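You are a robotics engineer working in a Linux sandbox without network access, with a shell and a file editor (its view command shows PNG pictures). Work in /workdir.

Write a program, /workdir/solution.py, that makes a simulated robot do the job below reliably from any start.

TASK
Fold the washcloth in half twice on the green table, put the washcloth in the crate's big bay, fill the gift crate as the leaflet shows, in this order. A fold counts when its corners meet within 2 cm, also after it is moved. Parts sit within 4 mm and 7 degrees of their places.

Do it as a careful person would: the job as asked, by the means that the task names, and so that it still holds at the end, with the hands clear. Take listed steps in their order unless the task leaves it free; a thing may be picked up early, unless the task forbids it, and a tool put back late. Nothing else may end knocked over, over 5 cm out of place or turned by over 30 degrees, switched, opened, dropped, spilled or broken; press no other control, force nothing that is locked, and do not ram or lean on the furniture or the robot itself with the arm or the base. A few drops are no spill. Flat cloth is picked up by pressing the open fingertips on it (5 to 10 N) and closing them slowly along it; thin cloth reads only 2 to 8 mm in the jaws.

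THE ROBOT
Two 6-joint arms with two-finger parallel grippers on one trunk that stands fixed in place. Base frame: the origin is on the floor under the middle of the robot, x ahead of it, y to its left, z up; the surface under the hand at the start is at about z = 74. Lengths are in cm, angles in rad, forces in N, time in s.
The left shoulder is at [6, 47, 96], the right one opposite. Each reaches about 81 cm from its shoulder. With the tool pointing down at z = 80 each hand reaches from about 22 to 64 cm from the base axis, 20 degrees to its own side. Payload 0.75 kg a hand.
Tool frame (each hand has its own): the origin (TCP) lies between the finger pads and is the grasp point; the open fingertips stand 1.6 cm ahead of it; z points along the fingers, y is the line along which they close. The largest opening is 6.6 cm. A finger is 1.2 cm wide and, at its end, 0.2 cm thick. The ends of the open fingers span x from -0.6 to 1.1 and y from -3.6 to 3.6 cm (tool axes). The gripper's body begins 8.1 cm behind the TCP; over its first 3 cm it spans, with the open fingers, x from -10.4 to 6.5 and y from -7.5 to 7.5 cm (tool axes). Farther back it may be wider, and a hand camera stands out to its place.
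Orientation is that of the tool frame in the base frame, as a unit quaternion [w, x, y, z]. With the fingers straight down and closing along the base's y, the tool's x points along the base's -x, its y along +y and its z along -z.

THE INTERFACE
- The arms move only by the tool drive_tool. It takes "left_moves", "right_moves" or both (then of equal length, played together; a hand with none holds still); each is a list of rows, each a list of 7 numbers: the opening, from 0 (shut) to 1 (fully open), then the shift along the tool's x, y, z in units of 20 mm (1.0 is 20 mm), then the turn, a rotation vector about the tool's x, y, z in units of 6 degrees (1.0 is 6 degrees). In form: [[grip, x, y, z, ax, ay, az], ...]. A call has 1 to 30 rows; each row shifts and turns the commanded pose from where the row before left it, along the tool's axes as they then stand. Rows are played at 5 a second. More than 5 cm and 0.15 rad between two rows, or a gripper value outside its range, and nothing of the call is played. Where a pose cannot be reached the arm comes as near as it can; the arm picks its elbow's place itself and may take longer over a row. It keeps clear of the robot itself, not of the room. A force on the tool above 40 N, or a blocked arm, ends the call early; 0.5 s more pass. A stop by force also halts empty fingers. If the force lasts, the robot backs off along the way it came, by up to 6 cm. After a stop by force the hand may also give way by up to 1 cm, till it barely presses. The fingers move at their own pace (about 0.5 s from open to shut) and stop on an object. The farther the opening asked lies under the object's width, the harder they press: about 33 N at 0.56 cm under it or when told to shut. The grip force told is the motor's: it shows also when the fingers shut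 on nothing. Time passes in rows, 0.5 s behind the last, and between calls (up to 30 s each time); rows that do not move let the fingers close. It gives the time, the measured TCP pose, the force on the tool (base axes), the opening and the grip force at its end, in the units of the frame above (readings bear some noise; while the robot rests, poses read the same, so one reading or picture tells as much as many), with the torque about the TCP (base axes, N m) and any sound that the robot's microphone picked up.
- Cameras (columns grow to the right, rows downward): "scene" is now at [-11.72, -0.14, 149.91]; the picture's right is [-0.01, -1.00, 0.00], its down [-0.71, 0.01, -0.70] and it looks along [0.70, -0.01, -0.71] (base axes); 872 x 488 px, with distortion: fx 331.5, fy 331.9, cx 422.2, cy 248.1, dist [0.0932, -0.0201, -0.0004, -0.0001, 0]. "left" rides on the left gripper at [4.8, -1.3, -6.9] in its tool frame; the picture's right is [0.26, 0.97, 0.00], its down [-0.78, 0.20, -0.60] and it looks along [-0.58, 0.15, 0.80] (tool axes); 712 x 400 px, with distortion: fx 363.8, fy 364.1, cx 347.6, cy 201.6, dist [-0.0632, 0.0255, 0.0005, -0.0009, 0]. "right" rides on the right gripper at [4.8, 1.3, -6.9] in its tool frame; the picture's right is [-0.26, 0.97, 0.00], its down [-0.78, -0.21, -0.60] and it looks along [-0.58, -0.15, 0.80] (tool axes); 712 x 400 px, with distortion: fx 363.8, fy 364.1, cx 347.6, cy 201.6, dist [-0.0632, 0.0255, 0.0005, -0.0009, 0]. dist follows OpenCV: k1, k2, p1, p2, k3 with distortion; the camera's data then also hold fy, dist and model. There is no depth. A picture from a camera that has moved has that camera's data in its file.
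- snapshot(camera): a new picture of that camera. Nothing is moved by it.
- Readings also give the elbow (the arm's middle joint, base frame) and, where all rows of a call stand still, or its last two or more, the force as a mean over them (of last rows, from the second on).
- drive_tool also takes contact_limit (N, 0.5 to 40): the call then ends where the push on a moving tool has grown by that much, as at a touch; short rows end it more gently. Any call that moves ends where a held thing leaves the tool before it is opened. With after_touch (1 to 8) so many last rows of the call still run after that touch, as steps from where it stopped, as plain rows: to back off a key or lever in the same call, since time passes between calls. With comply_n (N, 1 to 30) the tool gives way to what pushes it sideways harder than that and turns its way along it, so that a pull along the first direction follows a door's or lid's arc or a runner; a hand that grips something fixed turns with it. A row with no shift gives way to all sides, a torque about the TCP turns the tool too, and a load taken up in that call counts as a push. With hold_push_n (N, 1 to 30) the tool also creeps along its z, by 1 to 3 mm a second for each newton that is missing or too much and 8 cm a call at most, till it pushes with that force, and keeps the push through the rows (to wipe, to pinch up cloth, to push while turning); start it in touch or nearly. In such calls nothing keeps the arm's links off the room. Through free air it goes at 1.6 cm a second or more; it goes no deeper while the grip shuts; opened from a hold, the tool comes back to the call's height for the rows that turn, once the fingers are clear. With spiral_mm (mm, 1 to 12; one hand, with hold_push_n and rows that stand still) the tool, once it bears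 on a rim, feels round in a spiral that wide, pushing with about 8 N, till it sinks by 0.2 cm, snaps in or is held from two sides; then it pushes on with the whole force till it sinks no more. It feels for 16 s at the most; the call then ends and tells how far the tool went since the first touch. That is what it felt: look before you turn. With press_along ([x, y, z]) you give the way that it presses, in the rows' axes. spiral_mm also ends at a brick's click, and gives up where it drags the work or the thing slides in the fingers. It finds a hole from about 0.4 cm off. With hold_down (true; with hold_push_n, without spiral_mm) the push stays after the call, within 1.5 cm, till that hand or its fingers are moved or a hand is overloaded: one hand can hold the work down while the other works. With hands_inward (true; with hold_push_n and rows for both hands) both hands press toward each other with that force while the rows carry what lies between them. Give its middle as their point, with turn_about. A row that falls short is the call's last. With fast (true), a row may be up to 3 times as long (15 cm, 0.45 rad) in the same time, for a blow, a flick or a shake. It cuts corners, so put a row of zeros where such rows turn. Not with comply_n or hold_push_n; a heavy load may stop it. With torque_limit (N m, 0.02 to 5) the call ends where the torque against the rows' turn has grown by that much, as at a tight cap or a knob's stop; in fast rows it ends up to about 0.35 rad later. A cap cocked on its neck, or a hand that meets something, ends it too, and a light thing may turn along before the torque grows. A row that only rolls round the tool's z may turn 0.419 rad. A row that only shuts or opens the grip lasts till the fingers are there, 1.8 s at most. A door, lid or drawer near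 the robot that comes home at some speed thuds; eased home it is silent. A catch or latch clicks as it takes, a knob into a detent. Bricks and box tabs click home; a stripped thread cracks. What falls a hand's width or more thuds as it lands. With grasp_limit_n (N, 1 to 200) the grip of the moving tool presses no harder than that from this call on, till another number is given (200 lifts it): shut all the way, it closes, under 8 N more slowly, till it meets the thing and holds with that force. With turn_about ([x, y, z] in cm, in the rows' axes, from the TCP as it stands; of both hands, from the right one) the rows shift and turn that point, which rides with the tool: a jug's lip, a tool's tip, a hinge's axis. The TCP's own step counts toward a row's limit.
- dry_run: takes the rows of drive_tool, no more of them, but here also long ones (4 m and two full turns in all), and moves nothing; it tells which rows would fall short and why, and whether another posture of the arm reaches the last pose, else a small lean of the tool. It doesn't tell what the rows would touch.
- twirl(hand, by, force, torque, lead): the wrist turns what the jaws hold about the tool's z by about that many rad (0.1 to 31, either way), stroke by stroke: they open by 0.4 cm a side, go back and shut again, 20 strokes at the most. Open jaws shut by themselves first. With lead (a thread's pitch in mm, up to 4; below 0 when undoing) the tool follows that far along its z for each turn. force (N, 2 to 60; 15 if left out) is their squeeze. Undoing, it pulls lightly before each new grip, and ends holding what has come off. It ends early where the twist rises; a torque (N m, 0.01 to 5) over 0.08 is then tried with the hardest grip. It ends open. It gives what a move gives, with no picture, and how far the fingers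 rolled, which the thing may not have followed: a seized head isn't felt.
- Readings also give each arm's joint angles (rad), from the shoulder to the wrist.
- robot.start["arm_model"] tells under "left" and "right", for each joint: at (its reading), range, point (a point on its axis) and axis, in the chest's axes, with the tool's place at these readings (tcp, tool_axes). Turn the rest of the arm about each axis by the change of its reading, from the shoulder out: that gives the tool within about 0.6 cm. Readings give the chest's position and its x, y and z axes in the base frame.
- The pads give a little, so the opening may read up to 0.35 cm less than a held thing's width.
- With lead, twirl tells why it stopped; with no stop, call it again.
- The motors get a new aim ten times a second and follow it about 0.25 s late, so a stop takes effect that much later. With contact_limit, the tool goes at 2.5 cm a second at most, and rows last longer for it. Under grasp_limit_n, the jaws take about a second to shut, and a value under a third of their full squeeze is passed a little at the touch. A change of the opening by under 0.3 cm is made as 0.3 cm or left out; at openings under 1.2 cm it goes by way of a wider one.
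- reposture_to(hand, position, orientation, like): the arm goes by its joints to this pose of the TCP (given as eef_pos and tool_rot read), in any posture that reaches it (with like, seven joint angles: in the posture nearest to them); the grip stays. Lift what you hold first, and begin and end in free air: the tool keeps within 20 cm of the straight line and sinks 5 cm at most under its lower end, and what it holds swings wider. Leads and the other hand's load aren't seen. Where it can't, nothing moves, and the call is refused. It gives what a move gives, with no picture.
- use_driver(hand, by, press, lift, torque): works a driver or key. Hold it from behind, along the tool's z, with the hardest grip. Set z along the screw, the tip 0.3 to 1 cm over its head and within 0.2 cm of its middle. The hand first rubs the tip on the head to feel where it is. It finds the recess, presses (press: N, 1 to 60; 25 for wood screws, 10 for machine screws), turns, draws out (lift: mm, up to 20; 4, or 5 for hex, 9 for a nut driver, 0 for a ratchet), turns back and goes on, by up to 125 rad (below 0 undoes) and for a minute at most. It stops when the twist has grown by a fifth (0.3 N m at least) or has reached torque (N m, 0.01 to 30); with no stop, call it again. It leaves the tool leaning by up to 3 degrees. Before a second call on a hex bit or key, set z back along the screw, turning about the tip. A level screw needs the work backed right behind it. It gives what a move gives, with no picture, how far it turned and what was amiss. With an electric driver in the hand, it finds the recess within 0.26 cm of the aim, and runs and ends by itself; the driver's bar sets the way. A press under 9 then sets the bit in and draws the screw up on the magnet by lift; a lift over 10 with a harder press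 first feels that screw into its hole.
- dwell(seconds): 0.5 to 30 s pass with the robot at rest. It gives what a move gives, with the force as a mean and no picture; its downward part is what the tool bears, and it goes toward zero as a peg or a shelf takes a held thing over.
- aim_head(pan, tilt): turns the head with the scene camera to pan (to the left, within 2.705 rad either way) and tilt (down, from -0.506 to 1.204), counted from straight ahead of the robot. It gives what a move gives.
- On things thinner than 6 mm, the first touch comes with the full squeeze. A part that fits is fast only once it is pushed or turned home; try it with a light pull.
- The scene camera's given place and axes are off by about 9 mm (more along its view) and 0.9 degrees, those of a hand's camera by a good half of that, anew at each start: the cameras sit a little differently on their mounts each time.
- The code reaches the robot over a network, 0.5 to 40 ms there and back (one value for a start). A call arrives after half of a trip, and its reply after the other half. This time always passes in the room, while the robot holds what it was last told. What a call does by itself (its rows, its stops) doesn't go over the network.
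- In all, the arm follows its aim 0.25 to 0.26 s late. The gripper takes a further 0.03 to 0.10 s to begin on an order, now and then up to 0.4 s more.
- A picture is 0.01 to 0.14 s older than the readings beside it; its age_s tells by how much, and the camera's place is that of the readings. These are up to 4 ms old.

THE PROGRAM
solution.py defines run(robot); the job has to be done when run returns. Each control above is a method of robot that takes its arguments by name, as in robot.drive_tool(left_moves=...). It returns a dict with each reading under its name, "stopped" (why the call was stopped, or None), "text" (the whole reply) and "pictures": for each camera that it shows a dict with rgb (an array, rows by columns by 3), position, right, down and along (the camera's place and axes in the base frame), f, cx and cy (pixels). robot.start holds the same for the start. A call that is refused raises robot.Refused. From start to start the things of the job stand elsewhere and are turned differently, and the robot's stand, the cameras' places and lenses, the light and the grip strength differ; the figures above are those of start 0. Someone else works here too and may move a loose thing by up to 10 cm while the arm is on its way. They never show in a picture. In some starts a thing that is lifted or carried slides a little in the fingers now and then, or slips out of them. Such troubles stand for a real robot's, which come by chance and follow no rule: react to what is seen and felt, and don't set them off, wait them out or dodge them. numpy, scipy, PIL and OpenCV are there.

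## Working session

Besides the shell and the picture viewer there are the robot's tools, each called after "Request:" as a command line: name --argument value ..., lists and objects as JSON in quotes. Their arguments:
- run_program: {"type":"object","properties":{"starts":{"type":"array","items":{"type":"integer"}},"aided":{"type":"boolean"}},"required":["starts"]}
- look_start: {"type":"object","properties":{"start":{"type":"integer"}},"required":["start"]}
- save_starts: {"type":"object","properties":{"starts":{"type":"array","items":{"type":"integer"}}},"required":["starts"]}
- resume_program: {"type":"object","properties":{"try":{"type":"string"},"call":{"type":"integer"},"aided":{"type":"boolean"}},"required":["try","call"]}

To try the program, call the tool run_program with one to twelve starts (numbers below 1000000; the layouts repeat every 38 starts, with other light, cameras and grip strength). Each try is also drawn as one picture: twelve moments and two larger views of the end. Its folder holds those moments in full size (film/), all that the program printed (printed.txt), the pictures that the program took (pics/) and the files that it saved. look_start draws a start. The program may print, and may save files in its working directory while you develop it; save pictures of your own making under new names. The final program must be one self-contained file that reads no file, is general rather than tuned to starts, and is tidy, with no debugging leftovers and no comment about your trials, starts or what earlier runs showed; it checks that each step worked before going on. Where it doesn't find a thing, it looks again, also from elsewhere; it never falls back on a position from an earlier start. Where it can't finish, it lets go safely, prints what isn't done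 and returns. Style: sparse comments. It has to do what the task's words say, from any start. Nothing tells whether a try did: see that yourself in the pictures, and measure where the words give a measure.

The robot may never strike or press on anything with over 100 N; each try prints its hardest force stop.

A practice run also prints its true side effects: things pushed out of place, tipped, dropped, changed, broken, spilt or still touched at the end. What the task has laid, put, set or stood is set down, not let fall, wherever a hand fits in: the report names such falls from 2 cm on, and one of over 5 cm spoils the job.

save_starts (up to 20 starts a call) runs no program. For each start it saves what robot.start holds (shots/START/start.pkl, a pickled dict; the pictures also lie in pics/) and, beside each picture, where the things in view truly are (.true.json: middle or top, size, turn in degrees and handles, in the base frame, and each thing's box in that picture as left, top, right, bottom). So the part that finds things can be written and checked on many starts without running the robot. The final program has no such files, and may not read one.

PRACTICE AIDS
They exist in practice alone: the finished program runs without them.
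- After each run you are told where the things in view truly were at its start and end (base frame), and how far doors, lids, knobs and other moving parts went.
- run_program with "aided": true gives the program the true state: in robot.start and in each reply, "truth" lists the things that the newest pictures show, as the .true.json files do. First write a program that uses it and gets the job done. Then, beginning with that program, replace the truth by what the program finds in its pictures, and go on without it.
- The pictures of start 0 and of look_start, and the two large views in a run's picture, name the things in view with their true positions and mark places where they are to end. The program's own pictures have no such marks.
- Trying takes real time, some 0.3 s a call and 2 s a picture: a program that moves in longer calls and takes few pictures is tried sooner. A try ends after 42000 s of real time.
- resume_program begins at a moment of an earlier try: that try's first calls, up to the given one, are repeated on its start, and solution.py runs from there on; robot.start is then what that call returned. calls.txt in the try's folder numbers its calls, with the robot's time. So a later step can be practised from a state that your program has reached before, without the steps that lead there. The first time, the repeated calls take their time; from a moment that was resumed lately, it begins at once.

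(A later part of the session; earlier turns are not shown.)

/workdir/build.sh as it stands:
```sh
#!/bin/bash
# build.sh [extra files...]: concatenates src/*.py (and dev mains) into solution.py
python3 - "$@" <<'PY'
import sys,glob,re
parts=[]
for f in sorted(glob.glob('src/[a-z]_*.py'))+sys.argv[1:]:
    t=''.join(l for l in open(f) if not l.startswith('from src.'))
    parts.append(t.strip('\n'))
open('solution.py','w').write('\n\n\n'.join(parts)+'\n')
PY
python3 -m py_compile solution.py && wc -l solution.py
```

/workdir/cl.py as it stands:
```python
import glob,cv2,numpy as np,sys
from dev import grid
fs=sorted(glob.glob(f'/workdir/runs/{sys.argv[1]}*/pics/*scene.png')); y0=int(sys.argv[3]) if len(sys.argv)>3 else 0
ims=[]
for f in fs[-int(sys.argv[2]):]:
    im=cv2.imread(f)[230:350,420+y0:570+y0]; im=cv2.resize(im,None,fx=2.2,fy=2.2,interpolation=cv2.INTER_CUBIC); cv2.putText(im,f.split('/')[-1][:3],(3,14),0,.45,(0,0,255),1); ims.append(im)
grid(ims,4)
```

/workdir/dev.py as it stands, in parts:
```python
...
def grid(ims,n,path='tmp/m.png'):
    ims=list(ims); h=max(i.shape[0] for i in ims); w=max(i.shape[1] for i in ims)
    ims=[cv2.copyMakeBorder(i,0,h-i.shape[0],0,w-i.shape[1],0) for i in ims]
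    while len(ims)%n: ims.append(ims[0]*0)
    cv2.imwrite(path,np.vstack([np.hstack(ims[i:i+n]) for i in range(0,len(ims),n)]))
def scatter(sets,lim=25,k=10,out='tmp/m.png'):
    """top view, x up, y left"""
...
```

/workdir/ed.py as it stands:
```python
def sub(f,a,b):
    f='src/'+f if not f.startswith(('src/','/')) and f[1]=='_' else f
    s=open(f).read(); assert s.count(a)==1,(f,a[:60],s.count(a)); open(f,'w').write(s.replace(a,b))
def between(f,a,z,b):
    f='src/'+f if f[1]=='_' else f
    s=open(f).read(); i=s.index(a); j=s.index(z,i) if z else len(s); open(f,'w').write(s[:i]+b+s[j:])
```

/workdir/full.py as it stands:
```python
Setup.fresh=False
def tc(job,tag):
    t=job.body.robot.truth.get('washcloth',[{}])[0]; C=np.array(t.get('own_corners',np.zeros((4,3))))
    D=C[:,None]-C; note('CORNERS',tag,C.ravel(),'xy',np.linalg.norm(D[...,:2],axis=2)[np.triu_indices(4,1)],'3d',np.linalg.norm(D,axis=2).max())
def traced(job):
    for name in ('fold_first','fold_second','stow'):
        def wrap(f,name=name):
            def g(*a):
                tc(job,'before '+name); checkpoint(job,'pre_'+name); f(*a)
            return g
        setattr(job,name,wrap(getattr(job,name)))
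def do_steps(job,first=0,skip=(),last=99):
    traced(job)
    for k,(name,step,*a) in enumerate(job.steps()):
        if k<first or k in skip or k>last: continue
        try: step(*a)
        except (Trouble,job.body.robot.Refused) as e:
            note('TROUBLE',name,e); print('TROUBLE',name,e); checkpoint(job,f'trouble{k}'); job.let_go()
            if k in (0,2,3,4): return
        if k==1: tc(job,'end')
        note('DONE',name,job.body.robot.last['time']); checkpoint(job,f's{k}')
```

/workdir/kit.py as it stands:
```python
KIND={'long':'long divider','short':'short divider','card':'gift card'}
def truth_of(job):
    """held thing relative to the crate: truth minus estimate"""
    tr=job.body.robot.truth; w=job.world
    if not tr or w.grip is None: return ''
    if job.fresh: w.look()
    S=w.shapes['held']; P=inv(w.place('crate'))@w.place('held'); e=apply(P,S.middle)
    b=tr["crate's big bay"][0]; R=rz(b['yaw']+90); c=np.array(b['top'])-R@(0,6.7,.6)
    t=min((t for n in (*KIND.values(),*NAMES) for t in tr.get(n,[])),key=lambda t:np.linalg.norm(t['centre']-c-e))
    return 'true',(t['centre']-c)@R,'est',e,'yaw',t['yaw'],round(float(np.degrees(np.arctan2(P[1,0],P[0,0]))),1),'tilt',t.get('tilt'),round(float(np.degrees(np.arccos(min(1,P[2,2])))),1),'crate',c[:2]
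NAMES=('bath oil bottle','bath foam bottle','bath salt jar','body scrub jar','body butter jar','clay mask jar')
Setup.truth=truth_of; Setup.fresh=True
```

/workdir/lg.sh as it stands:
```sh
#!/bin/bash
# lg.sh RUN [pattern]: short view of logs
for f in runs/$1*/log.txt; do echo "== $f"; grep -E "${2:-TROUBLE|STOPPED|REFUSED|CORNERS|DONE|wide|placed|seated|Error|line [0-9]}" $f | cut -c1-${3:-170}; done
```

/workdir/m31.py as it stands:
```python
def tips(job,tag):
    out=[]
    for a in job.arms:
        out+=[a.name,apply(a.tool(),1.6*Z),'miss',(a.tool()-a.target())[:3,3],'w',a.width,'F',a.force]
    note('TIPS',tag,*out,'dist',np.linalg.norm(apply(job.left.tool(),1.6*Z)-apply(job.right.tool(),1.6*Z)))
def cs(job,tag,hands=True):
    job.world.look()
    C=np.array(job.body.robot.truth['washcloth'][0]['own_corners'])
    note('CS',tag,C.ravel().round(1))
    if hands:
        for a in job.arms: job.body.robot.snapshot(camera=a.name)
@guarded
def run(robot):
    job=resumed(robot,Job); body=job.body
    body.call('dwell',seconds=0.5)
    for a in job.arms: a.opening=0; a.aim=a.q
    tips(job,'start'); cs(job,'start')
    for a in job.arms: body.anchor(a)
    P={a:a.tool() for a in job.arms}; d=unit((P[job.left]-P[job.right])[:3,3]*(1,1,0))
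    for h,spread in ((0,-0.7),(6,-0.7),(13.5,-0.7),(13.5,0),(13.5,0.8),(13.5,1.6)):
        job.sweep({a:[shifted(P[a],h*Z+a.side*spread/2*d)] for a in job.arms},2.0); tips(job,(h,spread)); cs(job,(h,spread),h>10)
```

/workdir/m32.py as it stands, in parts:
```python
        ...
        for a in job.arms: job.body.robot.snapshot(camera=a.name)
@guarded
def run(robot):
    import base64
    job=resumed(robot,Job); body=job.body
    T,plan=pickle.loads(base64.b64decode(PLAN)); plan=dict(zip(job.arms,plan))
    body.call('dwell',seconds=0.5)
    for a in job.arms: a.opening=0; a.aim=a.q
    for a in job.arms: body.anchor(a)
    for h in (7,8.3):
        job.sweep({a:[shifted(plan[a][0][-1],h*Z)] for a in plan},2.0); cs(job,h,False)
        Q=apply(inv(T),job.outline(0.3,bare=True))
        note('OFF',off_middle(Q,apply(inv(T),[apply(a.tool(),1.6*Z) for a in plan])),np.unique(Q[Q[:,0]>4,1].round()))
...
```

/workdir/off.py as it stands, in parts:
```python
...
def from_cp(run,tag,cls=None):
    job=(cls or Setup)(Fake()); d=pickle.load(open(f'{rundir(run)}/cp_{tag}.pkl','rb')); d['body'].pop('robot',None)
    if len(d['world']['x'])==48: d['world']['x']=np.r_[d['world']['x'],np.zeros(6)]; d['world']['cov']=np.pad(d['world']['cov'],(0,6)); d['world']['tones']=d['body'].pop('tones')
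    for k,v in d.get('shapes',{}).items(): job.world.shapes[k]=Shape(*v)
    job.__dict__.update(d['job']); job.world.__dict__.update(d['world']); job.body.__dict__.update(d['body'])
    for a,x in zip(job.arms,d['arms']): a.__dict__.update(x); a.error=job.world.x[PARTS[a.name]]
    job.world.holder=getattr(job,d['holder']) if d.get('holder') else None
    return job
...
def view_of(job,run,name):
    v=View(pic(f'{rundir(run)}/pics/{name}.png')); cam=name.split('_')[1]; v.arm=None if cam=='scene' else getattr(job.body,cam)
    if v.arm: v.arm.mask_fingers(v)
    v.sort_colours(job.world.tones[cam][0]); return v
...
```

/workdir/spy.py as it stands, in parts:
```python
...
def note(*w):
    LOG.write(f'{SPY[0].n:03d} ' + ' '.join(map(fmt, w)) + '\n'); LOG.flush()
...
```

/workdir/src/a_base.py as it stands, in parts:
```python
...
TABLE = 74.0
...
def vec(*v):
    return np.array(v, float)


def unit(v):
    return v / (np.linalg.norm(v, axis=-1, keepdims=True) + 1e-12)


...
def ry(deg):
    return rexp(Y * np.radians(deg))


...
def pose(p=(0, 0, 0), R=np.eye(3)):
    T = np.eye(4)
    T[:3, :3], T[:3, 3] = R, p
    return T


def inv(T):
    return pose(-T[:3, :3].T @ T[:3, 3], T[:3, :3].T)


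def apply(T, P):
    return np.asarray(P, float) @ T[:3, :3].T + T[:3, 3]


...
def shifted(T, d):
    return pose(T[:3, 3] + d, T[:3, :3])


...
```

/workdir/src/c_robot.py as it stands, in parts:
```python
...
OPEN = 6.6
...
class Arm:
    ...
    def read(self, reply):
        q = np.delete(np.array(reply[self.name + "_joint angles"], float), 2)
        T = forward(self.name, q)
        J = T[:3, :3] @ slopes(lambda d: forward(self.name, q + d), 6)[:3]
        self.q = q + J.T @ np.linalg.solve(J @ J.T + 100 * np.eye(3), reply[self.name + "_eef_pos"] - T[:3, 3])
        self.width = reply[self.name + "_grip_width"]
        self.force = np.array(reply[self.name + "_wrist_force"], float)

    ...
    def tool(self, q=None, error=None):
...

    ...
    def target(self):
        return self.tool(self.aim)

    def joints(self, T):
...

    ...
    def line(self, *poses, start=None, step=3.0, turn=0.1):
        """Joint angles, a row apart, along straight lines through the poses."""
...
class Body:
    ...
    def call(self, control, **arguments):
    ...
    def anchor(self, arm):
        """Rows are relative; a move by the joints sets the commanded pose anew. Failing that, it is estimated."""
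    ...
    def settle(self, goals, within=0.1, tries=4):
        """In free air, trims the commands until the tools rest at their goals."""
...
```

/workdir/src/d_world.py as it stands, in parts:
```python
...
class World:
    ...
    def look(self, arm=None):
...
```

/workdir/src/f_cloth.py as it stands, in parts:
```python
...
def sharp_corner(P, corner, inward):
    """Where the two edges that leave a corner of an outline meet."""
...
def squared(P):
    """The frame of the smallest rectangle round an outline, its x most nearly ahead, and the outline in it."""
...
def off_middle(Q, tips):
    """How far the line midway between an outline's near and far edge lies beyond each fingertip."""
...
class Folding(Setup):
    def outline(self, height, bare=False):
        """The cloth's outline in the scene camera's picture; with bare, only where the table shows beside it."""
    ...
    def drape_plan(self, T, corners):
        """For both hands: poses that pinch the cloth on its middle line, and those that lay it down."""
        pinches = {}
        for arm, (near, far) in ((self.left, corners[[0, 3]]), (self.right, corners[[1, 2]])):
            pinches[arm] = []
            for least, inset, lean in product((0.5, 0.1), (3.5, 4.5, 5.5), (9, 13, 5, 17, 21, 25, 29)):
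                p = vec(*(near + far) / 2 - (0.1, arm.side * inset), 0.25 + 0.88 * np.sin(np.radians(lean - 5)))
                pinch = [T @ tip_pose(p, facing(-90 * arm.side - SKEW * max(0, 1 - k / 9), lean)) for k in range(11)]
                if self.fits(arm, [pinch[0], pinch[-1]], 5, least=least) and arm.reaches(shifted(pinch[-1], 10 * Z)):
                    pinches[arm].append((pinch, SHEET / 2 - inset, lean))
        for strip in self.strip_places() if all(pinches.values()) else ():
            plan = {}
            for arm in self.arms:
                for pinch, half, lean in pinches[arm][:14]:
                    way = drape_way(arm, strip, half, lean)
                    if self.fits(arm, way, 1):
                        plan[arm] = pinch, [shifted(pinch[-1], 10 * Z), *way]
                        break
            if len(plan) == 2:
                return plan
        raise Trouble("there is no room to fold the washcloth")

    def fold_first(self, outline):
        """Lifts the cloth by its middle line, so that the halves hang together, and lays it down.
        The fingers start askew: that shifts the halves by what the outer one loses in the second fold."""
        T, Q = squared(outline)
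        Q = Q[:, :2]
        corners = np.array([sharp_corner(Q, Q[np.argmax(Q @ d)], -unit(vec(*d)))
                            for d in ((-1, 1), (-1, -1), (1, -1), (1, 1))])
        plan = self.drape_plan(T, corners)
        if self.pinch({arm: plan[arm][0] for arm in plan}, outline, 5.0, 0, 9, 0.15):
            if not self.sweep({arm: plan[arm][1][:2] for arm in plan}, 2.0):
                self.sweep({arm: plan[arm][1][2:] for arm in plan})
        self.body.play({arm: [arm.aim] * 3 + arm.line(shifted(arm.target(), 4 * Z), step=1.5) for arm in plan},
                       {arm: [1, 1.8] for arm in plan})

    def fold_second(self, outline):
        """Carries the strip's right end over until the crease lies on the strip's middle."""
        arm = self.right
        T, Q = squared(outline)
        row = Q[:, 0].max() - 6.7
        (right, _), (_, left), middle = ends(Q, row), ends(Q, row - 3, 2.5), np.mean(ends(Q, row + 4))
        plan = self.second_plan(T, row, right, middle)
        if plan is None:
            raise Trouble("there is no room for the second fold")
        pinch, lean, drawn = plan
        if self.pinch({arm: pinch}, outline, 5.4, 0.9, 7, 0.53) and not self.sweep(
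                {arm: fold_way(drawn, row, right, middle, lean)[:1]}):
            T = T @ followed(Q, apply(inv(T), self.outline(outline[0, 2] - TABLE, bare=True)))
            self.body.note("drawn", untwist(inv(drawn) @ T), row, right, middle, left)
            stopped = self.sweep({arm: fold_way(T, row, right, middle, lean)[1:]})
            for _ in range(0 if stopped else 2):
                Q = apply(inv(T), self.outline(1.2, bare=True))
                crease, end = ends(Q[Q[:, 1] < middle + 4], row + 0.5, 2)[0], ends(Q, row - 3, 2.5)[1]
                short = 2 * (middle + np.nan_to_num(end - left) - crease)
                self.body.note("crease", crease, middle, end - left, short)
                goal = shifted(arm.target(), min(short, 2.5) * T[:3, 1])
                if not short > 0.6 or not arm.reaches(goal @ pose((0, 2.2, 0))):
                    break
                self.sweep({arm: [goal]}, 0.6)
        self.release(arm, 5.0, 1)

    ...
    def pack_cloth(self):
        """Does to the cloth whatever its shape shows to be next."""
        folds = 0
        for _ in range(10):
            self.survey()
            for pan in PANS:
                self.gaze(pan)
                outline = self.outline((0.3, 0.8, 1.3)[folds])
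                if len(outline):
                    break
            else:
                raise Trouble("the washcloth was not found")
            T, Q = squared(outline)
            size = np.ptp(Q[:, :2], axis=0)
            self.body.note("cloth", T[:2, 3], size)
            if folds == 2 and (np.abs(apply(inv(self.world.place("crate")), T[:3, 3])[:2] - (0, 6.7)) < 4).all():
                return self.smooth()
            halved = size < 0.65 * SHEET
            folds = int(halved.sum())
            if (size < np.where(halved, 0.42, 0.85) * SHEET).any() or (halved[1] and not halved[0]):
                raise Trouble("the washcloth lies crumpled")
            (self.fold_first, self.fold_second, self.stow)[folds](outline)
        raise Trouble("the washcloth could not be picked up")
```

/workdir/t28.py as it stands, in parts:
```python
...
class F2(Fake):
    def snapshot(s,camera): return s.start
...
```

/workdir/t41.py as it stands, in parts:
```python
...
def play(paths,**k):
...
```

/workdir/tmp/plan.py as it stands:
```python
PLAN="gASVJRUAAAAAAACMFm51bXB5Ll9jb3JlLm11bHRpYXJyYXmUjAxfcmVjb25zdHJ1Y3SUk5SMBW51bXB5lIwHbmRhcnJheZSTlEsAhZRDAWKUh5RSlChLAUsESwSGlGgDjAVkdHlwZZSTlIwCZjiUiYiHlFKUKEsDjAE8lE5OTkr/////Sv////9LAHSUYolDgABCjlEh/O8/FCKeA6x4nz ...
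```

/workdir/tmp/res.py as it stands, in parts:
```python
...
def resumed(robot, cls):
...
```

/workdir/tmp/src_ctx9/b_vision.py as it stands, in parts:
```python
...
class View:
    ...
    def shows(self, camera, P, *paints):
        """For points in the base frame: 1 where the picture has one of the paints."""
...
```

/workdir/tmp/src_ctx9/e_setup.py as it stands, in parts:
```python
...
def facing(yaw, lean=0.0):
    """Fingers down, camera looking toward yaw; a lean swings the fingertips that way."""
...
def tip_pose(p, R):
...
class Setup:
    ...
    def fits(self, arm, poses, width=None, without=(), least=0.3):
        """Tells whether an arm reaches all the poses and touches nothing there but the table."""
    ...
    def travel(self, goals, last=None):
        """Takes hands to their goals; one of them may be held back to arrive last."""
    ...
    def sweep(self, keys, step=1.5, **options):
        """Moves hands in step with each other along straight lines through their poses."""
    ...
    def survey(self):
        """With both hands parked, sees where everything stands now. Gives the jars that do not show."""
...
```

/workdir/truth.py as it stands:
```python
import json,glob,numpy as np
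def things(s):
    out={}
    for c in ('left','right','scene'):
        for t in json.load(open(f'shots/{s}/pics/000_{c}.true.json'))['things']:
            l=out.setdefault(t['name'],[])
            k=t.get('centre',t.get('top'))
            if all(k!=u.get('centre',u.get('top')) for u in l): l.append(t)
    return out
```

Request:
resume_program --try "runs/053_start90" --call 34 --aided true

```text
start 90: the program ran to its end; ended at 75 s after 21 calls; force stops 0; side effects: none; picture: runs/059_start90/film.png
truly, at the start (base frame, cm): washcloth middle [40.6, 7.0, 74.4], its own corners [[26.1, 22.0, 74.3], [25.3, -7.4, 74.3], [54.6, -7.9, 74.4], [55.9, 21.0, 74.3]], 100% lying open; green table top [65.5, -3.0, 74.0], turned -90.0 degrees; crate's big bay top [38.3, -23.3, 74.6], turned -90.0 degrees; long divider middle [38.8, 35.3, 76.5], turned -59.0 degrees; short divider middle [33.3, 35.7, 76.5], turned -59.0 degrees; short divider middle [29.4, 33.4, 76.5], turned -59.0 degrees; gift card middle [36.8, 25.7, 77.2], turned -59.0 degrees; bath oil bottle middle [58.4, -38.6, 78.9], turned 176.0 degrees; bath foam bottle middle [59.2, -47.2, 78.9], turned 171.0 degrees; bath salt jar middle [64.5, -13.5, 77.7], turned -125.0 degrees; body scrub jar middle [62.3, -23.5, 77.7], turned 150.0 degrees; body butter jar middle [53.4, -20.9, 77.2], turned -75.0 degrees; clay mask jar middle [71.8, -46.3, 77.2], turned -25.0 degrees; divider rack middle [35.0, 33.0, 74.7], turned -59.0 degrees; lane divider middle [61.0, -80.5, 76.9], turned -90.0 degrees; lane divider middle [61.0, -85.5, 76.9], turned -90.0 degrees
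truly, at the end (base frame, cm): washcloth middle [40.2, 6.7, 74.9], its own corners [[28.5, 19.9, 74.3], [29.6, -5.9, 74.3], [47.3, -9.0, 74.4], [53.3, 20.1, 74.3]], 68% lying open; green table top [65.5, -3.0, 74.0], turned -90.0 degrees; crate's big bay top [38.3, -23.3, 74.6], turned -90.0 degrees; long divider middle [38.8, 35.3, 76.5], turned -59.0 degrees; short divider middle [33.3, 35.7, 76.5], turned -59.0 degrees; short divider middle [29.4, 33.4, 76.5], turned -59.0 degrees; gift card middle [36.8, 25.7, 77.2], turned -59.0 degrees; bath oil bottle middle [58.4, -38.6, 78.9], turned 176.0 degrees; bath foam bottle middle [59.2, -47.2, 78.9], turned 171.0 degrees; bath salt jar middle [64.5, -13.5, 77.7], turned -125.0 degrees; body scrub jar middle [62.3, -23.5, 77.7], turned 150.0 degrees; body butter jar middle [53.4, -20.9, 77.2], turned -75.0 degrees; clay mask jar middle [71.8, -46.3, 77.2], turned -25.0 degrees; divider rack middle [35.0, 33.0, 74.7], turned -59.0 degrees; gift crate middle [38.0, -30.0, 76.6], turned -90.0 degrees
```

```bash
cd /workdir; ./lg.sh 059 . 260; python3 cl.py 059 8 -105
```

```text
== runs/059_start90/log.txt
027 CS 7 [30.7 20.5 74.3 31.7 -9.1 74.3 51.4 -7.4 74.4 51.1 22.  74.3]
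028 OFF [0.15 1.72] [-9. -8. -7. -6. -5. -4. -3. -2. -1.  0.  1.  2.  3.  4.  5.  6.  7.  8.  9. 10. 11.]
030 CS 8.30 [31.8 20.3 74.3 33.1 -9.3 74.3 50.1 -7.4 74.3 50.  22.  74.3]
031 OFF [0.2  1.79] [-8. -7. -6. -5. -4. -3. -2. -1.  0.  1.  2.  3.  4.  5.  6.  7.  8.  9. 10. 11. 15.]
033 CS half [31.8 20.3 74.3 32.8 -9.3 74.3 50.3 -7.4 74.4 50.  22.  74.3]
035 CS down [31.1 20.2 74.3 33.  -9.3 74.3 50.4 -7.4 74.4 50.5 22.  74.3]
037 CS open [28.6 19.8 74.3 30.2 -6.  74.3 47.6 -9.  74.4 52.8 20.3 74.3]
039 CS up [28.5 19.9 74.3 29.6 -5.9 74.3 47.3 -9.  74.4 53.3 20.1 74.3]
043 CS parked [28.5 19.9 74.3 29.6 -5.9 74.3 47.3 -9.  74.4 53.3 20.1 74.3]
```

View /workdir/tmp/m.png

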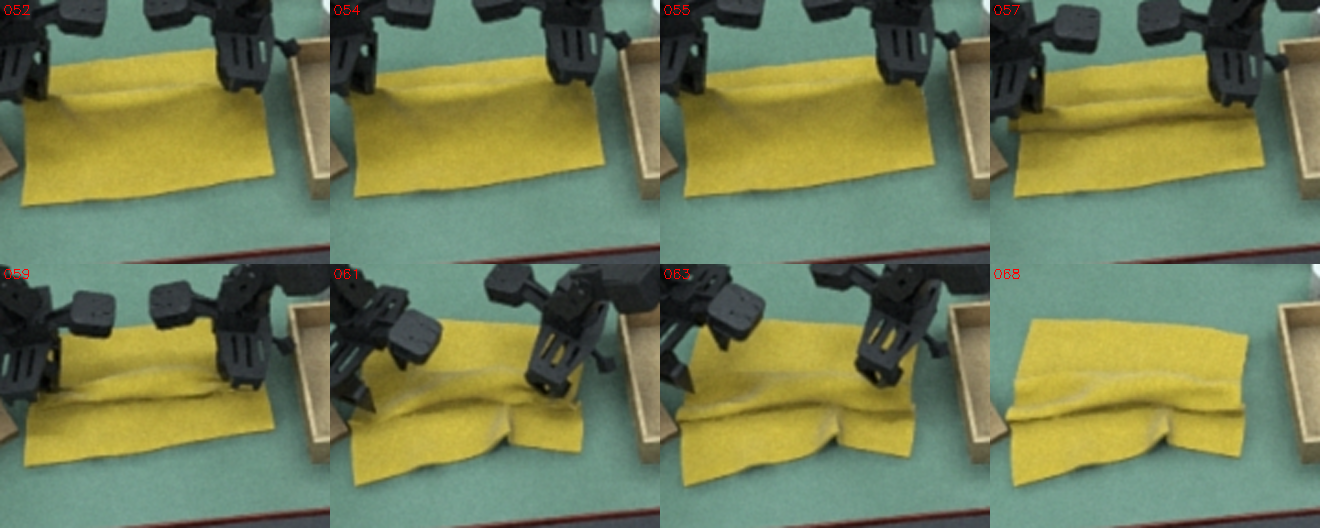

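```bash
cd /workdir
cat > t46.py <<'E'
from off import *
from dev import scatter
job=from_cp('053_start90','pre_fold_first',Job)
v=view_of(job,'053_start90','027_scene'); job.world.look=lambda: v
T,Q=squared(job.outline(0.3)); S=[]
for run,n,tips in (('058','048',[(40.99,16.86,76),(40.07,-3.7,76)]),('058','054',[(40.98,16.76,82),(40.24,-3.29,82)]),('054','046',[(41.02,17.28,76),(40.14,-3.81,77)]),('054','085',[(40.82,17.42,76),(40.08,-4.23,77)])):
    v=view_of(job,run,n+'_scene'); Q=apply(inv(T),job.outline(0.3,bare=True)); tips=apply(inv(T),tips)
    near=Q[(Q[:,0]<-6)&(np.abs(Q[:,1])<11)]; far=Q[(Q[:,0]>6)&(np.abs(Q[:,1])<11)]
    c=np.polyfit(near[:,1],near[:,0],2); off=np.median(far[:,0]+np.polyval(c,far[:,1]))/2
    print(run,n,'centre',off-tips[:,0].mean(),'near len',tips[:,0]-np.polyval(c,tips[:,1]),'far slope',np.polyfit(far[:,1],far[:,0],1)[0],'near slope',c[1],'tips',tips[:,0])
    S.append([Q,tips])
scatter(S,18,9)
E
python3 t46.py
```

```text
058 048 centre 0.412689002593595 near len [13.1  11.52] far slope -0.0842023206072394 near slope -0.057575644653889986 tips [-0.03 -0.32]
058 054 centre 0.3528818356315053 near len [13.09 11.59] far slope -0.10999827223927232 near slope -0.06517245230664498 tips [-0.03 -0.16]
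054 046 centre 0.13419895544179283 near len [13.07 12.48] far slope -0.07348920593893568 near slope -0.013462819455884324 tips [-0.01 -0.24]
054 085 centre 0.4969666535340491 near len [13.14 11.39] far slope -0.07344874231542908 near slope -0.07121219963656177 tips [-0.22 -0.29]
```

View /workdir/tmp/m.png

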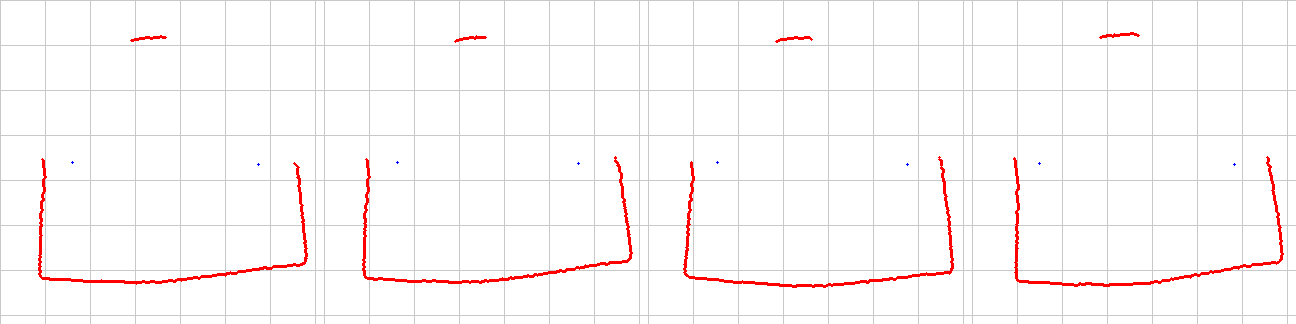

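```bash
cd /workdir && python3 - <<'E'
from ed import *
f='src/f_cloth.py'
sub(f,"- (0.1, arm.side * inset), 0.25","+ (0.1, -arm.side * inset), 0.25")
between(f,'''        if self.pinch({arm: plan[arm][0] for arm in plan}, outline, 5.0, 0, 9, 0.15):''','''    def fold_second''','''        pinches = {arm: plan[arm][0] for arm in plan}
        if self.pinch(pinches, outline, 5.0, 0, 9, 0.15):
            self.drape(T, plan, picky)
        else:
            self.spread(pinches)

    def drape(self, T, plan, picky):
        pinches = {arm: plan[arm][0] for arm in plan}
        if not self.held_evenly(T, pinches) and picky:
            return self.spread(pinches)
        if not self.sweep({arm: plan[arm][1][:2] for arm in plan}, 2.0):
            self.sweep({arm: plan[arm][1][2:] for arm in plan})
        self.body.play({arm: [arm.aim] * 3 + arm.line(shifted(arm.target(), 4 * Z), step=1.5) for arm in plan},
                       {arm: [1, 1.8] for arm in plan})

    def held_evenly(self, T, pinches):
        """Tells whether both halves are equally long. The hands lean out of the way, so that the far edge shows."""
        keys = {}
        for arm, pinch in pinches.items():
            poses = [shifted(pinch[-1] @ pose(1.6 * Z, ry(-lean)) @ pose(-1.6 * Z), 3.7 * Z) for lean in (22, 15, 8, 0)]
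            keys[arm] = [next((U for U in poses if self.fits(arm, [U], 1)), poses[-1])]
        self.sweep(keys)
        tips = apply(inv(T), [apply(arm.tool(), 1.6 * Z) for arm in pinches])
        off = off_middle(apply(inv(T), self.outline(0.3, bare=True)), tips)
        self.body.note("off middle", off, tips)
        return np.abs(off).max() < 0.9

    def spread(self, pinches):
        """Undoes a pinch: the fingers open while they press, which pushes the cloth flat again."""
        shut = {arm: pinch[-1:] for arm, pinch in pinches.items()}
        if any(arm.opening == 0 for arm in pinches) and not self.sweep(shut, 0.8):
            self.body.play({arm: [arm.aim] * 13 for arm in pinches},
                           {arm: [0, *np.linspace(0.6, OPEN, 11)] for arm in pinches}, hold_push_n=4)
        self.sweep({arm: [shifted(T[0], 5 * Z)] for arm, T in shut.items()}, 1.2)
        for arm in pinches:
            self.body.anchor(arm)

''')
sub(f,"def fold_first(self, outline):","def fold_first(self, outline, picky):")
sub(f,"        for _ in range(10):\n            self.survey()","        for attempt in range(10):\n            self.survey()")
sub(f,"            (self.fold_first, self.fold_second, self.stow)[folds](outline)\n","""            if folds:
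                (self.fold_second, self.stow)[folds - 1](outline)
            else:
                self.fold_first(outline, picky=attempt < 3)
""")
E
python3 - <<'E'
s=open('m31.py').read()
s=s[:s.index('@guarded')]+'''@guarded
def run(robot):
    import base64
    job=resumed(robot,Job); body=job.body
    T,plan=pickle.loads(base64.b64decode(PLAN)); plan=dict(zip(job.arms,plan))
    body.call('dwell',seconds=0.5)
    for a in job.arms: a.opening=0; a.aim=a.q
    for a in job.arms: body.anchor(a)
    job.drape(T,plan,True)
    do_steps(job,first=1,last=1)
'''
open('m32.py','w').write(s)
s=open('full.py').read()
s=s.replace("def g(*a):","def g(*a,**k):").replace("f(*a)\n","f(*a,**k)\n")
open('full.py','w').write(s)
E
./build.sh spy.py tmp/res.py tmp/plan.py kit.py full.py m32.py
```

```text
2159 solution.py
```

Request:
resume_program --try "runs/053_start90" --call 34 --aided true

```text
start 90: the program ran to its end; ended at 247 s after 114 calls; force stops 0; side effects: none; picture: runs/060_start90/film.png
truly, at the start (base frame, cm): washcloth middle [40.6, 7.0, 74.4], its own corners [[26.1, 22.0, 74.3], [25.3, -7.4, 74.3], [54.6, -7.9, 74.4], [55.9, 21.0, 74.3]], 100% lying open; green table top [65.5, -3.0, 74.0], turned -90.0 degrees; crate's big bay top [38.3, -23.3, 74.6], turned -90.0 degrees; long divider middle [38.8, 35.3, 76.5], turned -59.0 degrees; short divider middle [33.3, 35.7, 76.5], turned -59.0 degrees; short divider middle [29.4, 33.4, 76.5], turned -59.0 degrees; gift card middle [36.8, 25.7, 77.2], turned -59.0 degrees; bath oil bottle middle [58.4, -38.6, 78.9], turned 176.0 degrees; bath foam bottle middle [59.2, -47.2, 78.9], turned 171.0 degrees; bath salt jar middle [64.5, -13.5, 77.7], turned -125.0 degrees;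 body scrub jar middle [62.3, -23.5, 77.7], turned 150.0 degrees; body butter jar middle [53.4, -20.9, 77.2], turned -75.0 degrees; clay mask jar middle [71.8, -46.3, 77.2], turned -25.0 degrees; divider rack middle [35.0, 33.0, 74.7], turned -59.0 degrees; lane divider middle [61.0, -80.5, 76.9], turned -90.0 degrees; lane divider middle [61.0, -85.5, 76.9], turned -90.0 degrees
truly, at the end (base frame, cm): washcloth middle [40.3, -21.3, 75.9], its own corners [[47.2, -14.1, 75.0], [47.2, -14.3, 77.1], [47.4, -14.7, 76.3], [45.6, -13.9, 75.9]], 25% lying open; green table top [65.5, -3.0, 74.0], turned -90.0 degrees; crate's big bay top [38.3, -23.5, 74.6], turned -90.0 degrees; long divider middle [38.8, 35.3, 76.5], turned -59.0 degrees; short divider middle [33.3, 35.7, 76.5], turned -59.0 degrees; short divider middle [29.4, 33.4, 76.5], turned -59.0 degrees; gift card middle [36.8, 25.7, 77.2], turned -59.0 degrees; bath oil bottle middle [58.4, -38.6, 78.9], turned 176.0 degrees; bath foam bottle middle [59.2, -47.2, 78.9], turned 171.0 degrees; bath salt jar middle [64.5, -13.5, 77.7], turned -125.0 degrees; body scrub jar middle [62.3, -23.5, 77.7], turned 150.0 degrees; body butter jar middle [53.4, -20.9, 77.2], turned -75.0 degrees; clay mask jar middle [71.8, -46.3, 77.2], turned -25.0 degrees; gift crate middle [38.0, -30.2, 76.6], turned -90.0 degrees; divider rack middle [35.0, 33.0, 74.7], turned -59.0 degrees; gift leaflet middle [82.0, -3.3, 87.3], turned -87.0 degrees
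```

```bash
cd /workdir; ./lg.sh 060 "CORNERS|cloth|pinch|lifted|off|STOP|TROUBLE|Error|crease|trail" 200; python3 cl.py 060 16 -105
```

```text
== runs/060_start90/log.txt
027 off middle [0.1  1.57] [[ -0.29  10.21   3.85] [ -0.51 -11.16   3.94]]
035 cloth [41.01  6.44] [29.68 29.83]
035 CORNERS before fold_first [26.6 20.5 74.3 27.7 -9.2 74.3 55.3 -7.4 74.4 54.3 22.  74.3] xy [29.72 40.03 27.74 27.66 41.   29.42] 3d 41.00
044 pinch None (([-0.53  0.86 -0.15] 0.43) ([-0.77 -0.46  0.08] 0.40))
045 STOPPED drive_tool stopped in row 3 (right hand): the held thing left the tool; the commanded pose is now the measured one
047 lifted stopped in row 3 (right hand): the held thing left the tool; the commanded pose is now the measured one (0.40 0.00)
055 cloth [40.9   7.02] [29.55 30.11]
055 CORNERS before fold_first [26.  19.8 74.3 28.7 -9.6 74.3 56.9 -4.9 74.4 52.7 24.  74.3] xy [29.52 39.56 27.03 28.59 41.29 29.2 ] 3d 41.29
064 pinch None (([-0.74  0.65 -0.15] 0.36) ([-0.86 -0.28  0.03] 0.32))
067 lifted None (0.36 0.32)
069 off middle [-1.13  1.44] [[  0.72  11.43   3.74] [ -0.44 -10.78   3.92]]
077 cloth [40.56  6.63] [29.55 30.04]
077 CORNERS before fold_first [ 23.4  16.7  74.3  31.2 -11.8  74.3  58.5  -2.7  74.4  49.3  25.1  74.3] xy [29.55 40.1  27.23 28.78 41.1  29.28] 3d 41.10
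086 pinch None (([-0.89  0.57 -0.04] 0.47) ([-0.92 -0.53  0.16] 0.40))
089 lifted None (0.47 0.36)
091 off middle [-0.79  0.52] [[  0.47  11.47   3.81] [ -0.36 -10.95   4.01]]
097 cloth [40.29  6.27] [15.24 32.51]
097 CORNERS before fold_second [45.6 20.6 74.4 48.2 -9.  74.4 48.7 -6.2 74.9 43.5 23.  74.8] xy [29.71 26.98  3.19  2.84 32.34 29.66] 3d 32.35
106 pinch None (([-0.46  0.09 -0.05] 0.79))
108 lifted None (0.68)
112 crease 0.07 0.01 0.00 -0.13
116 cloth [41.04  5.34] [16.56 16.36]
116 CORNERS before stow [47.2 11.7 74.4 45.6 12.5 76.3 46.5 12.1 75.5 45.2 14.2 74.6] xy [1.79 0.81 3.2  0.98 1.75 2.47] 3d 3.21
124 pinch None (([-0.76  0.4  -0.1 ] 1.44))
126 lifted None (1.37)
129 trailing 6.64 29.99
134 cloth [ 41.08 -21.95] [17.3  15.72]
136 CORNERS end [ 47.2 -14.1  75.   47.2 -14.3  77.1  47.4 -14.7  76.3  45.6 -13.9  75.9] xy [0.2  0.63 1.61 0.45 1.65 1.97] 3d 2.11
136 DONE the washcloth 246.90
```

View /workdir/tmp/m.png

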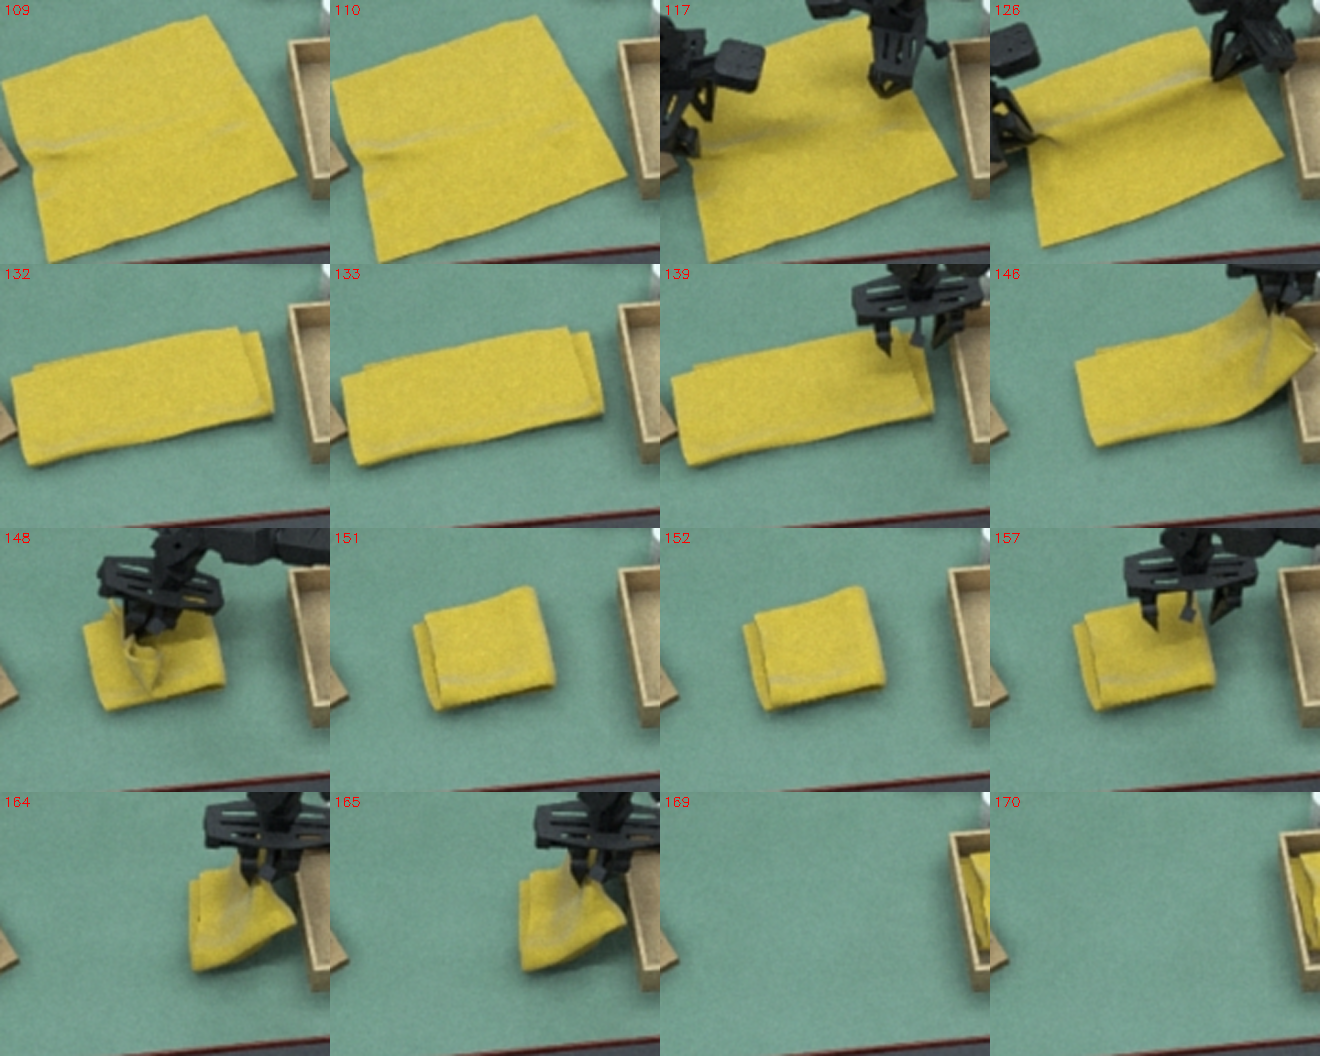

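```bash
cd /workdir
cat > pinchlab.py <<'E'
def truec(job):
    job.world.look()
    C=np.array(job.body.robot.truth['washcloth'][0]['own_corners'])
    if not hasattr(job,'order'):
        d=C[:,:2]-C[:,:2].mean(0); job.order=[np.argmax(d@k) for k in ((-1,1),(-1,-1),(1,-1),(1,1))]
    return C[job.order]
def closing(variant,w,skew):
    """opening and yaw per row"""
    t=np.linspace(0,1,11)
    if variant=='V0': return w*(1-t),skew*np.maximum(0,1-t/0.9)
    if variant=='V1': return w*(1-t),skew*np.clip((1-t)/0.4,0,1)
    if variant=='V2':
        dx,dy=w*np.cos(np.radians(skew)),w*np.sin(np.radians(skew))
        X_=np.interp(t,(0,.3,.9,1),(dx,dx-1.6,0.5,0)); Y_=np.interp(t,(0,.3,.9,1),(dy,dy,0,0))
        return np.hypot(X_,Y_),np.degrees(np.arctan2(Y_,X_+1e-6))
def trial(job,line,specs,pics=False,lift=5.5,undo=True):
    body=job.body; C=truec(job)+job.gauge
    e=unit((C[0]-C[1])*(1,1,0)); ax=np.cross(e,Z); T=pose((*C[:2,:2].mean(0),TABLE),np.c_[ax,e,Z]); Q=apply(inv(T),C)
    poses,opens={},{}
    for arm,(variant,w,skew,dx,inset,lean),(i,j) in zip(job.arms,specs,((0,3),(1,2))):
        d=14.8+1.85*line; p=Q[i]+(Q[j]-Q[i])*d/(Q[j]-Q[i])[0]
        p=vec(p[0]+dx,p[1]-arm.side*inset,0.25+0.88*np.sin(np.radians(lean-5)))
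        opens[arm],yaws=closing(variant,w,skew)
        poses[arm]=[T@tip_pose(p,facing(-90*arm.side-y,lean)) for y in yaws]; arm.opening=w
    above={a:shifted(P[0],3.2*Z) for a,P in poses.items()}
    job.travel(above); body.settle(above,0.2,2)
    job.sweep({a:P[:1] for a,P in poses.items()},0.8)
    body.play({a:[a.aim]*4 for a in poses},hold_push_n=9)
    at=[apply(inv(T),apply(a.tool(),1.6*Z))[0]-14.8-1.85*line for a in poses]
    for a0,a1 in (((1,4),(4,7),(7,12)) if pics else ((1,12),)):
        if pics: [body.robot.snapshot(camera=a.name) for a in poses]
        body.play({a:[a.joints(U) for U in (P+P[-1:])[a0:a1]] for a,P in poses.items()},{a:[*opens[a],0][a0:a1] for a in poses},hold_push_n=9)
    ws=[a.width for a in poses]
    stopped=job.sweep({a:[shifted(P[-1],3.5*Z)] for a,P in poses.items()},1.2)
    for a in poses: body.anchor(a)
    job.sweep({a:[shifted(P[-1],lift*Z)] for a,P in poses.items()},1.5)
    Q2=apply(inv(T),truec(job)+job.gauge)
    if pics: [body.robot.snapshot(camera=a.name) for a in poses]
    for a,s,(i,j),x0,w0 in zip(job.arms,specs,((0,3),(1,2)),at,ws):
        tip=apply(inv(T),apply(a.tool(),1.6*Z)); near=14.8+1.85*line-(tip[0]-Q2[i,0]); far=(Q[j,0]-14.8-1.85*line)-(Q2[j,0]-tip[0])
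        note('TRIAL',line,a.name,s,'at',x0,'w',w0,a.width,'h',tip[2],'loss',near,far,'E',(near-far)/2,'shear',(Q2[j,1]-Q[j,1])-(Q2[i,1]-Q[i,1]),'hang',Q2[j]-Q2[i] if lift>12 else '',bool(stopped))
    if undo: job.spread(poses)
def lab(robot):
    job=resumed(robot,Job)
    T,Q=squared(job.outline(0.3)); Q=Q[:,:2]
    corners=np.array([sharp_corner(Q,Q[np.argmax(Q@d)],-unit(vec(*d))) for d in ((-1,1),(-1,-1),(1,-1),(1,1))])
    job.gauge=(apply(T,np.c_[corners,np.zeros(4)])-truec(job)).mean(0)*(1,1,0); note('gauge',job.gauge)
    return job
E
cat > m33.py <<'E'
@guarded
def run(robot):
    job=lab(robot)
    trial(job,3,[('V0',5,28,0,4,9),('V2',5,28,0,4,13)],True,4.5)
    trial(job,0,[('V2',5,28,0,4,9),('V0',4.4,0,0,4,13)],True,4.5)
    trial(job,-3,[('V1',5,28,0,4,9),('V0',5,28,0,4,13)],True,4.5,False)
E
./build.sh spy.py tmp/res.py kit.py full.py pinchlab.py m33.py
```

```text
2191 solution.py
```

Request:
resume_program --try "runs/053_start90" --call 22 --aided true

```text
start 90: the program ran to its end; ended at 96 s after 76 calls; force stops 0; side effects: face cloth is still touched; picture: runs/061_start90/film.png
truly, at the start (base frame, cm): washcloth middle [40.6, 7.0, 74.4], its own corners [[26.1, 22.0, 74.3], [25.3, -7.4, 74.3], [54.6, -7.9, 74.4], [55.9, 21.0, 74.3]], 100% lying open; green table top [65.5, -3.0, 74.0], turned -90.0 degrees; crate's big bay top [38.3, -23.3, 74.6], turned -90.0 degrees; long divider middle [38.8, 35.3, 76.5], turned -59.0 degrees; short divider middle [33.3, 35.7, 76.5], turned -59.0 degrees; short divider middle [29.4, 33.4, 76.5], turned -59.0 degrees; gift card middle [36.8, 25.7, 77.2], turned -59.0 degrees; bath oil bottle middle [58.4, -38.6, 78.9], turned 176.0 degrees; bath foam bottle middle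 [59.2, -47.2, 78.9], turned 171.0 degrees; bath salt jar middle [64.5, -13.5, 77.7], turned -125.0 degrees; body scrub jar middle [62.3, -23.5, 77.7], turned 150.0 degrees; body butter jar middle [53.4, -20.9, 77.2], turned -75.0 degrees; clay mask jar middle [71.8, -46.3, 77.2], turned -25.0 degrees; divider rack middle [35.0, 33.0, 74.7], turned -59.0 degrees; lane divider middle [61.0, -80.5, 76.9], turned -90.0 degrees; lane divider middle [61.0, -85.5, 76.9], turned -90.0 degrees
truly, at the end (base frame, cm): washcloth middle [42.5, 6.6, 75.5], its own corners [[30.4, 18.9, 74.3], [33.7, -10.4, 74.3], [56.8, -5.9, 74.4], [53.1, 23.3, 74.3]], 80% lying open; green table top [65.5, -3.0, 74.0], turned -90.0 degrees; crate's big bay top [38.3, -23.3, 74.6], turned -90.0 degrees; long divider middle [38.8, 35.3, 76.5], turned -59.0 degrees; short divider middle [33.3, 35.7, 76.5], turned -59.0 degrees; short divider middle [29.4, 33.4, 76.5], turned -59.0 degrees; gift card middle [36.8, 25.7, 77.2], turned -59.0 degrees; bath oil bottle middle [58.4, -38.6, 78.9], turned 176.0 degrees; bath salt jar middle [64.5, -13.5, 77.7], turned -125.0 degrees; body scrub jar middle [62.3, -23.5, 77.7], turned 150.0 degrees; body butter jar middle [53.4, -20.9, 77.2], turned -75.0 degrees; clay mask jar middle [71.8, -46.3, 77.2], turned -25.0 degrees; divider rack middle [35.0, 33.0, 74.7], turned -59.0 degrees; gift crate middle [38.0, -30.0, 76.6], turned -90.0 degrees; gift leaflet middle [82.0, -3.3, 87.3], turned -87.0 degrees
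```

```bash
cd /workdir; ./lg.sh 061 . 200; cat > hp.py <<'E'
import glob,cv2,sys,numpy as np
from dev import grid
d=sorted(glob.glob(f'runs/{sys.argv[1]}*'))[0]; L,R=[sorted(glob.glob(f'{d}/pics/*{c}.png')) for c in ('left','right')]
n=int(sys.argv[2]); L,R=L[-n:],R[-n:]; ims=[]
for k in range(0,n,4):
    for f in L[k:k+4]+R[k:k+4]:
        im=cv2.imread(f)[20:260,150:570]; im=cv2.resize(im,None,fx=.75,fy=.75); g=im[...,1].astype(float); im=np.clip((im-np.percentile(g,60))*2.2+150,0,255).astype(np.uint8); cv2.putText(im,f.split('/')[-1][:5],(3,14),0,.45,(0,0,255),1); ims.append(im)
grid(ims,4)
E
python3 hp.py 061 12
```

```text
== runs/061_start90/log.txt
024 gauge [-0.07  0.06 -0.  ]
046 TRIAL 3 left (V0 5 28 0 4 9) at 0.35 w 0.40 0.40 h 4.80 loss 3.08 4.28 E -0.60 shear 2.10 hang  False
046 TRIAL 3 right (V2 5 28 0 4 13) at 0.41 w 0.43 0.43 h 4.85 loss 3.77 3.27 E 0.25 shear 1.51 hang  False
071 TRIAL 0 left (V2 5 28 0 4 9) at 0.25 w 0.43 0.43 h 4.69 loss 1.31 2.37 E -0.53 shear 1.66 hang  False
071 TRIAL 0 right (V0 4.40 0 0 4 13) at 0.23 w 0.40 0.40 h 4.78 loss 3.33 -1.07 E 2.20 shear 2.14 hang  False
098 TRIAL -3 left (V1 5 28 0 4 9) at 0.20 w 0.43 0.40 h 4.75 loss 2.49 1.53 E 0.48 shear 1.88 hang  False
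098 TRIAL -3 right (V0 5 28 0 4 13) at 0.53 w 0.40 0.40 h 4.70 loss 4.24 1.28 E 1.48 shear 2.05 hang  False
```

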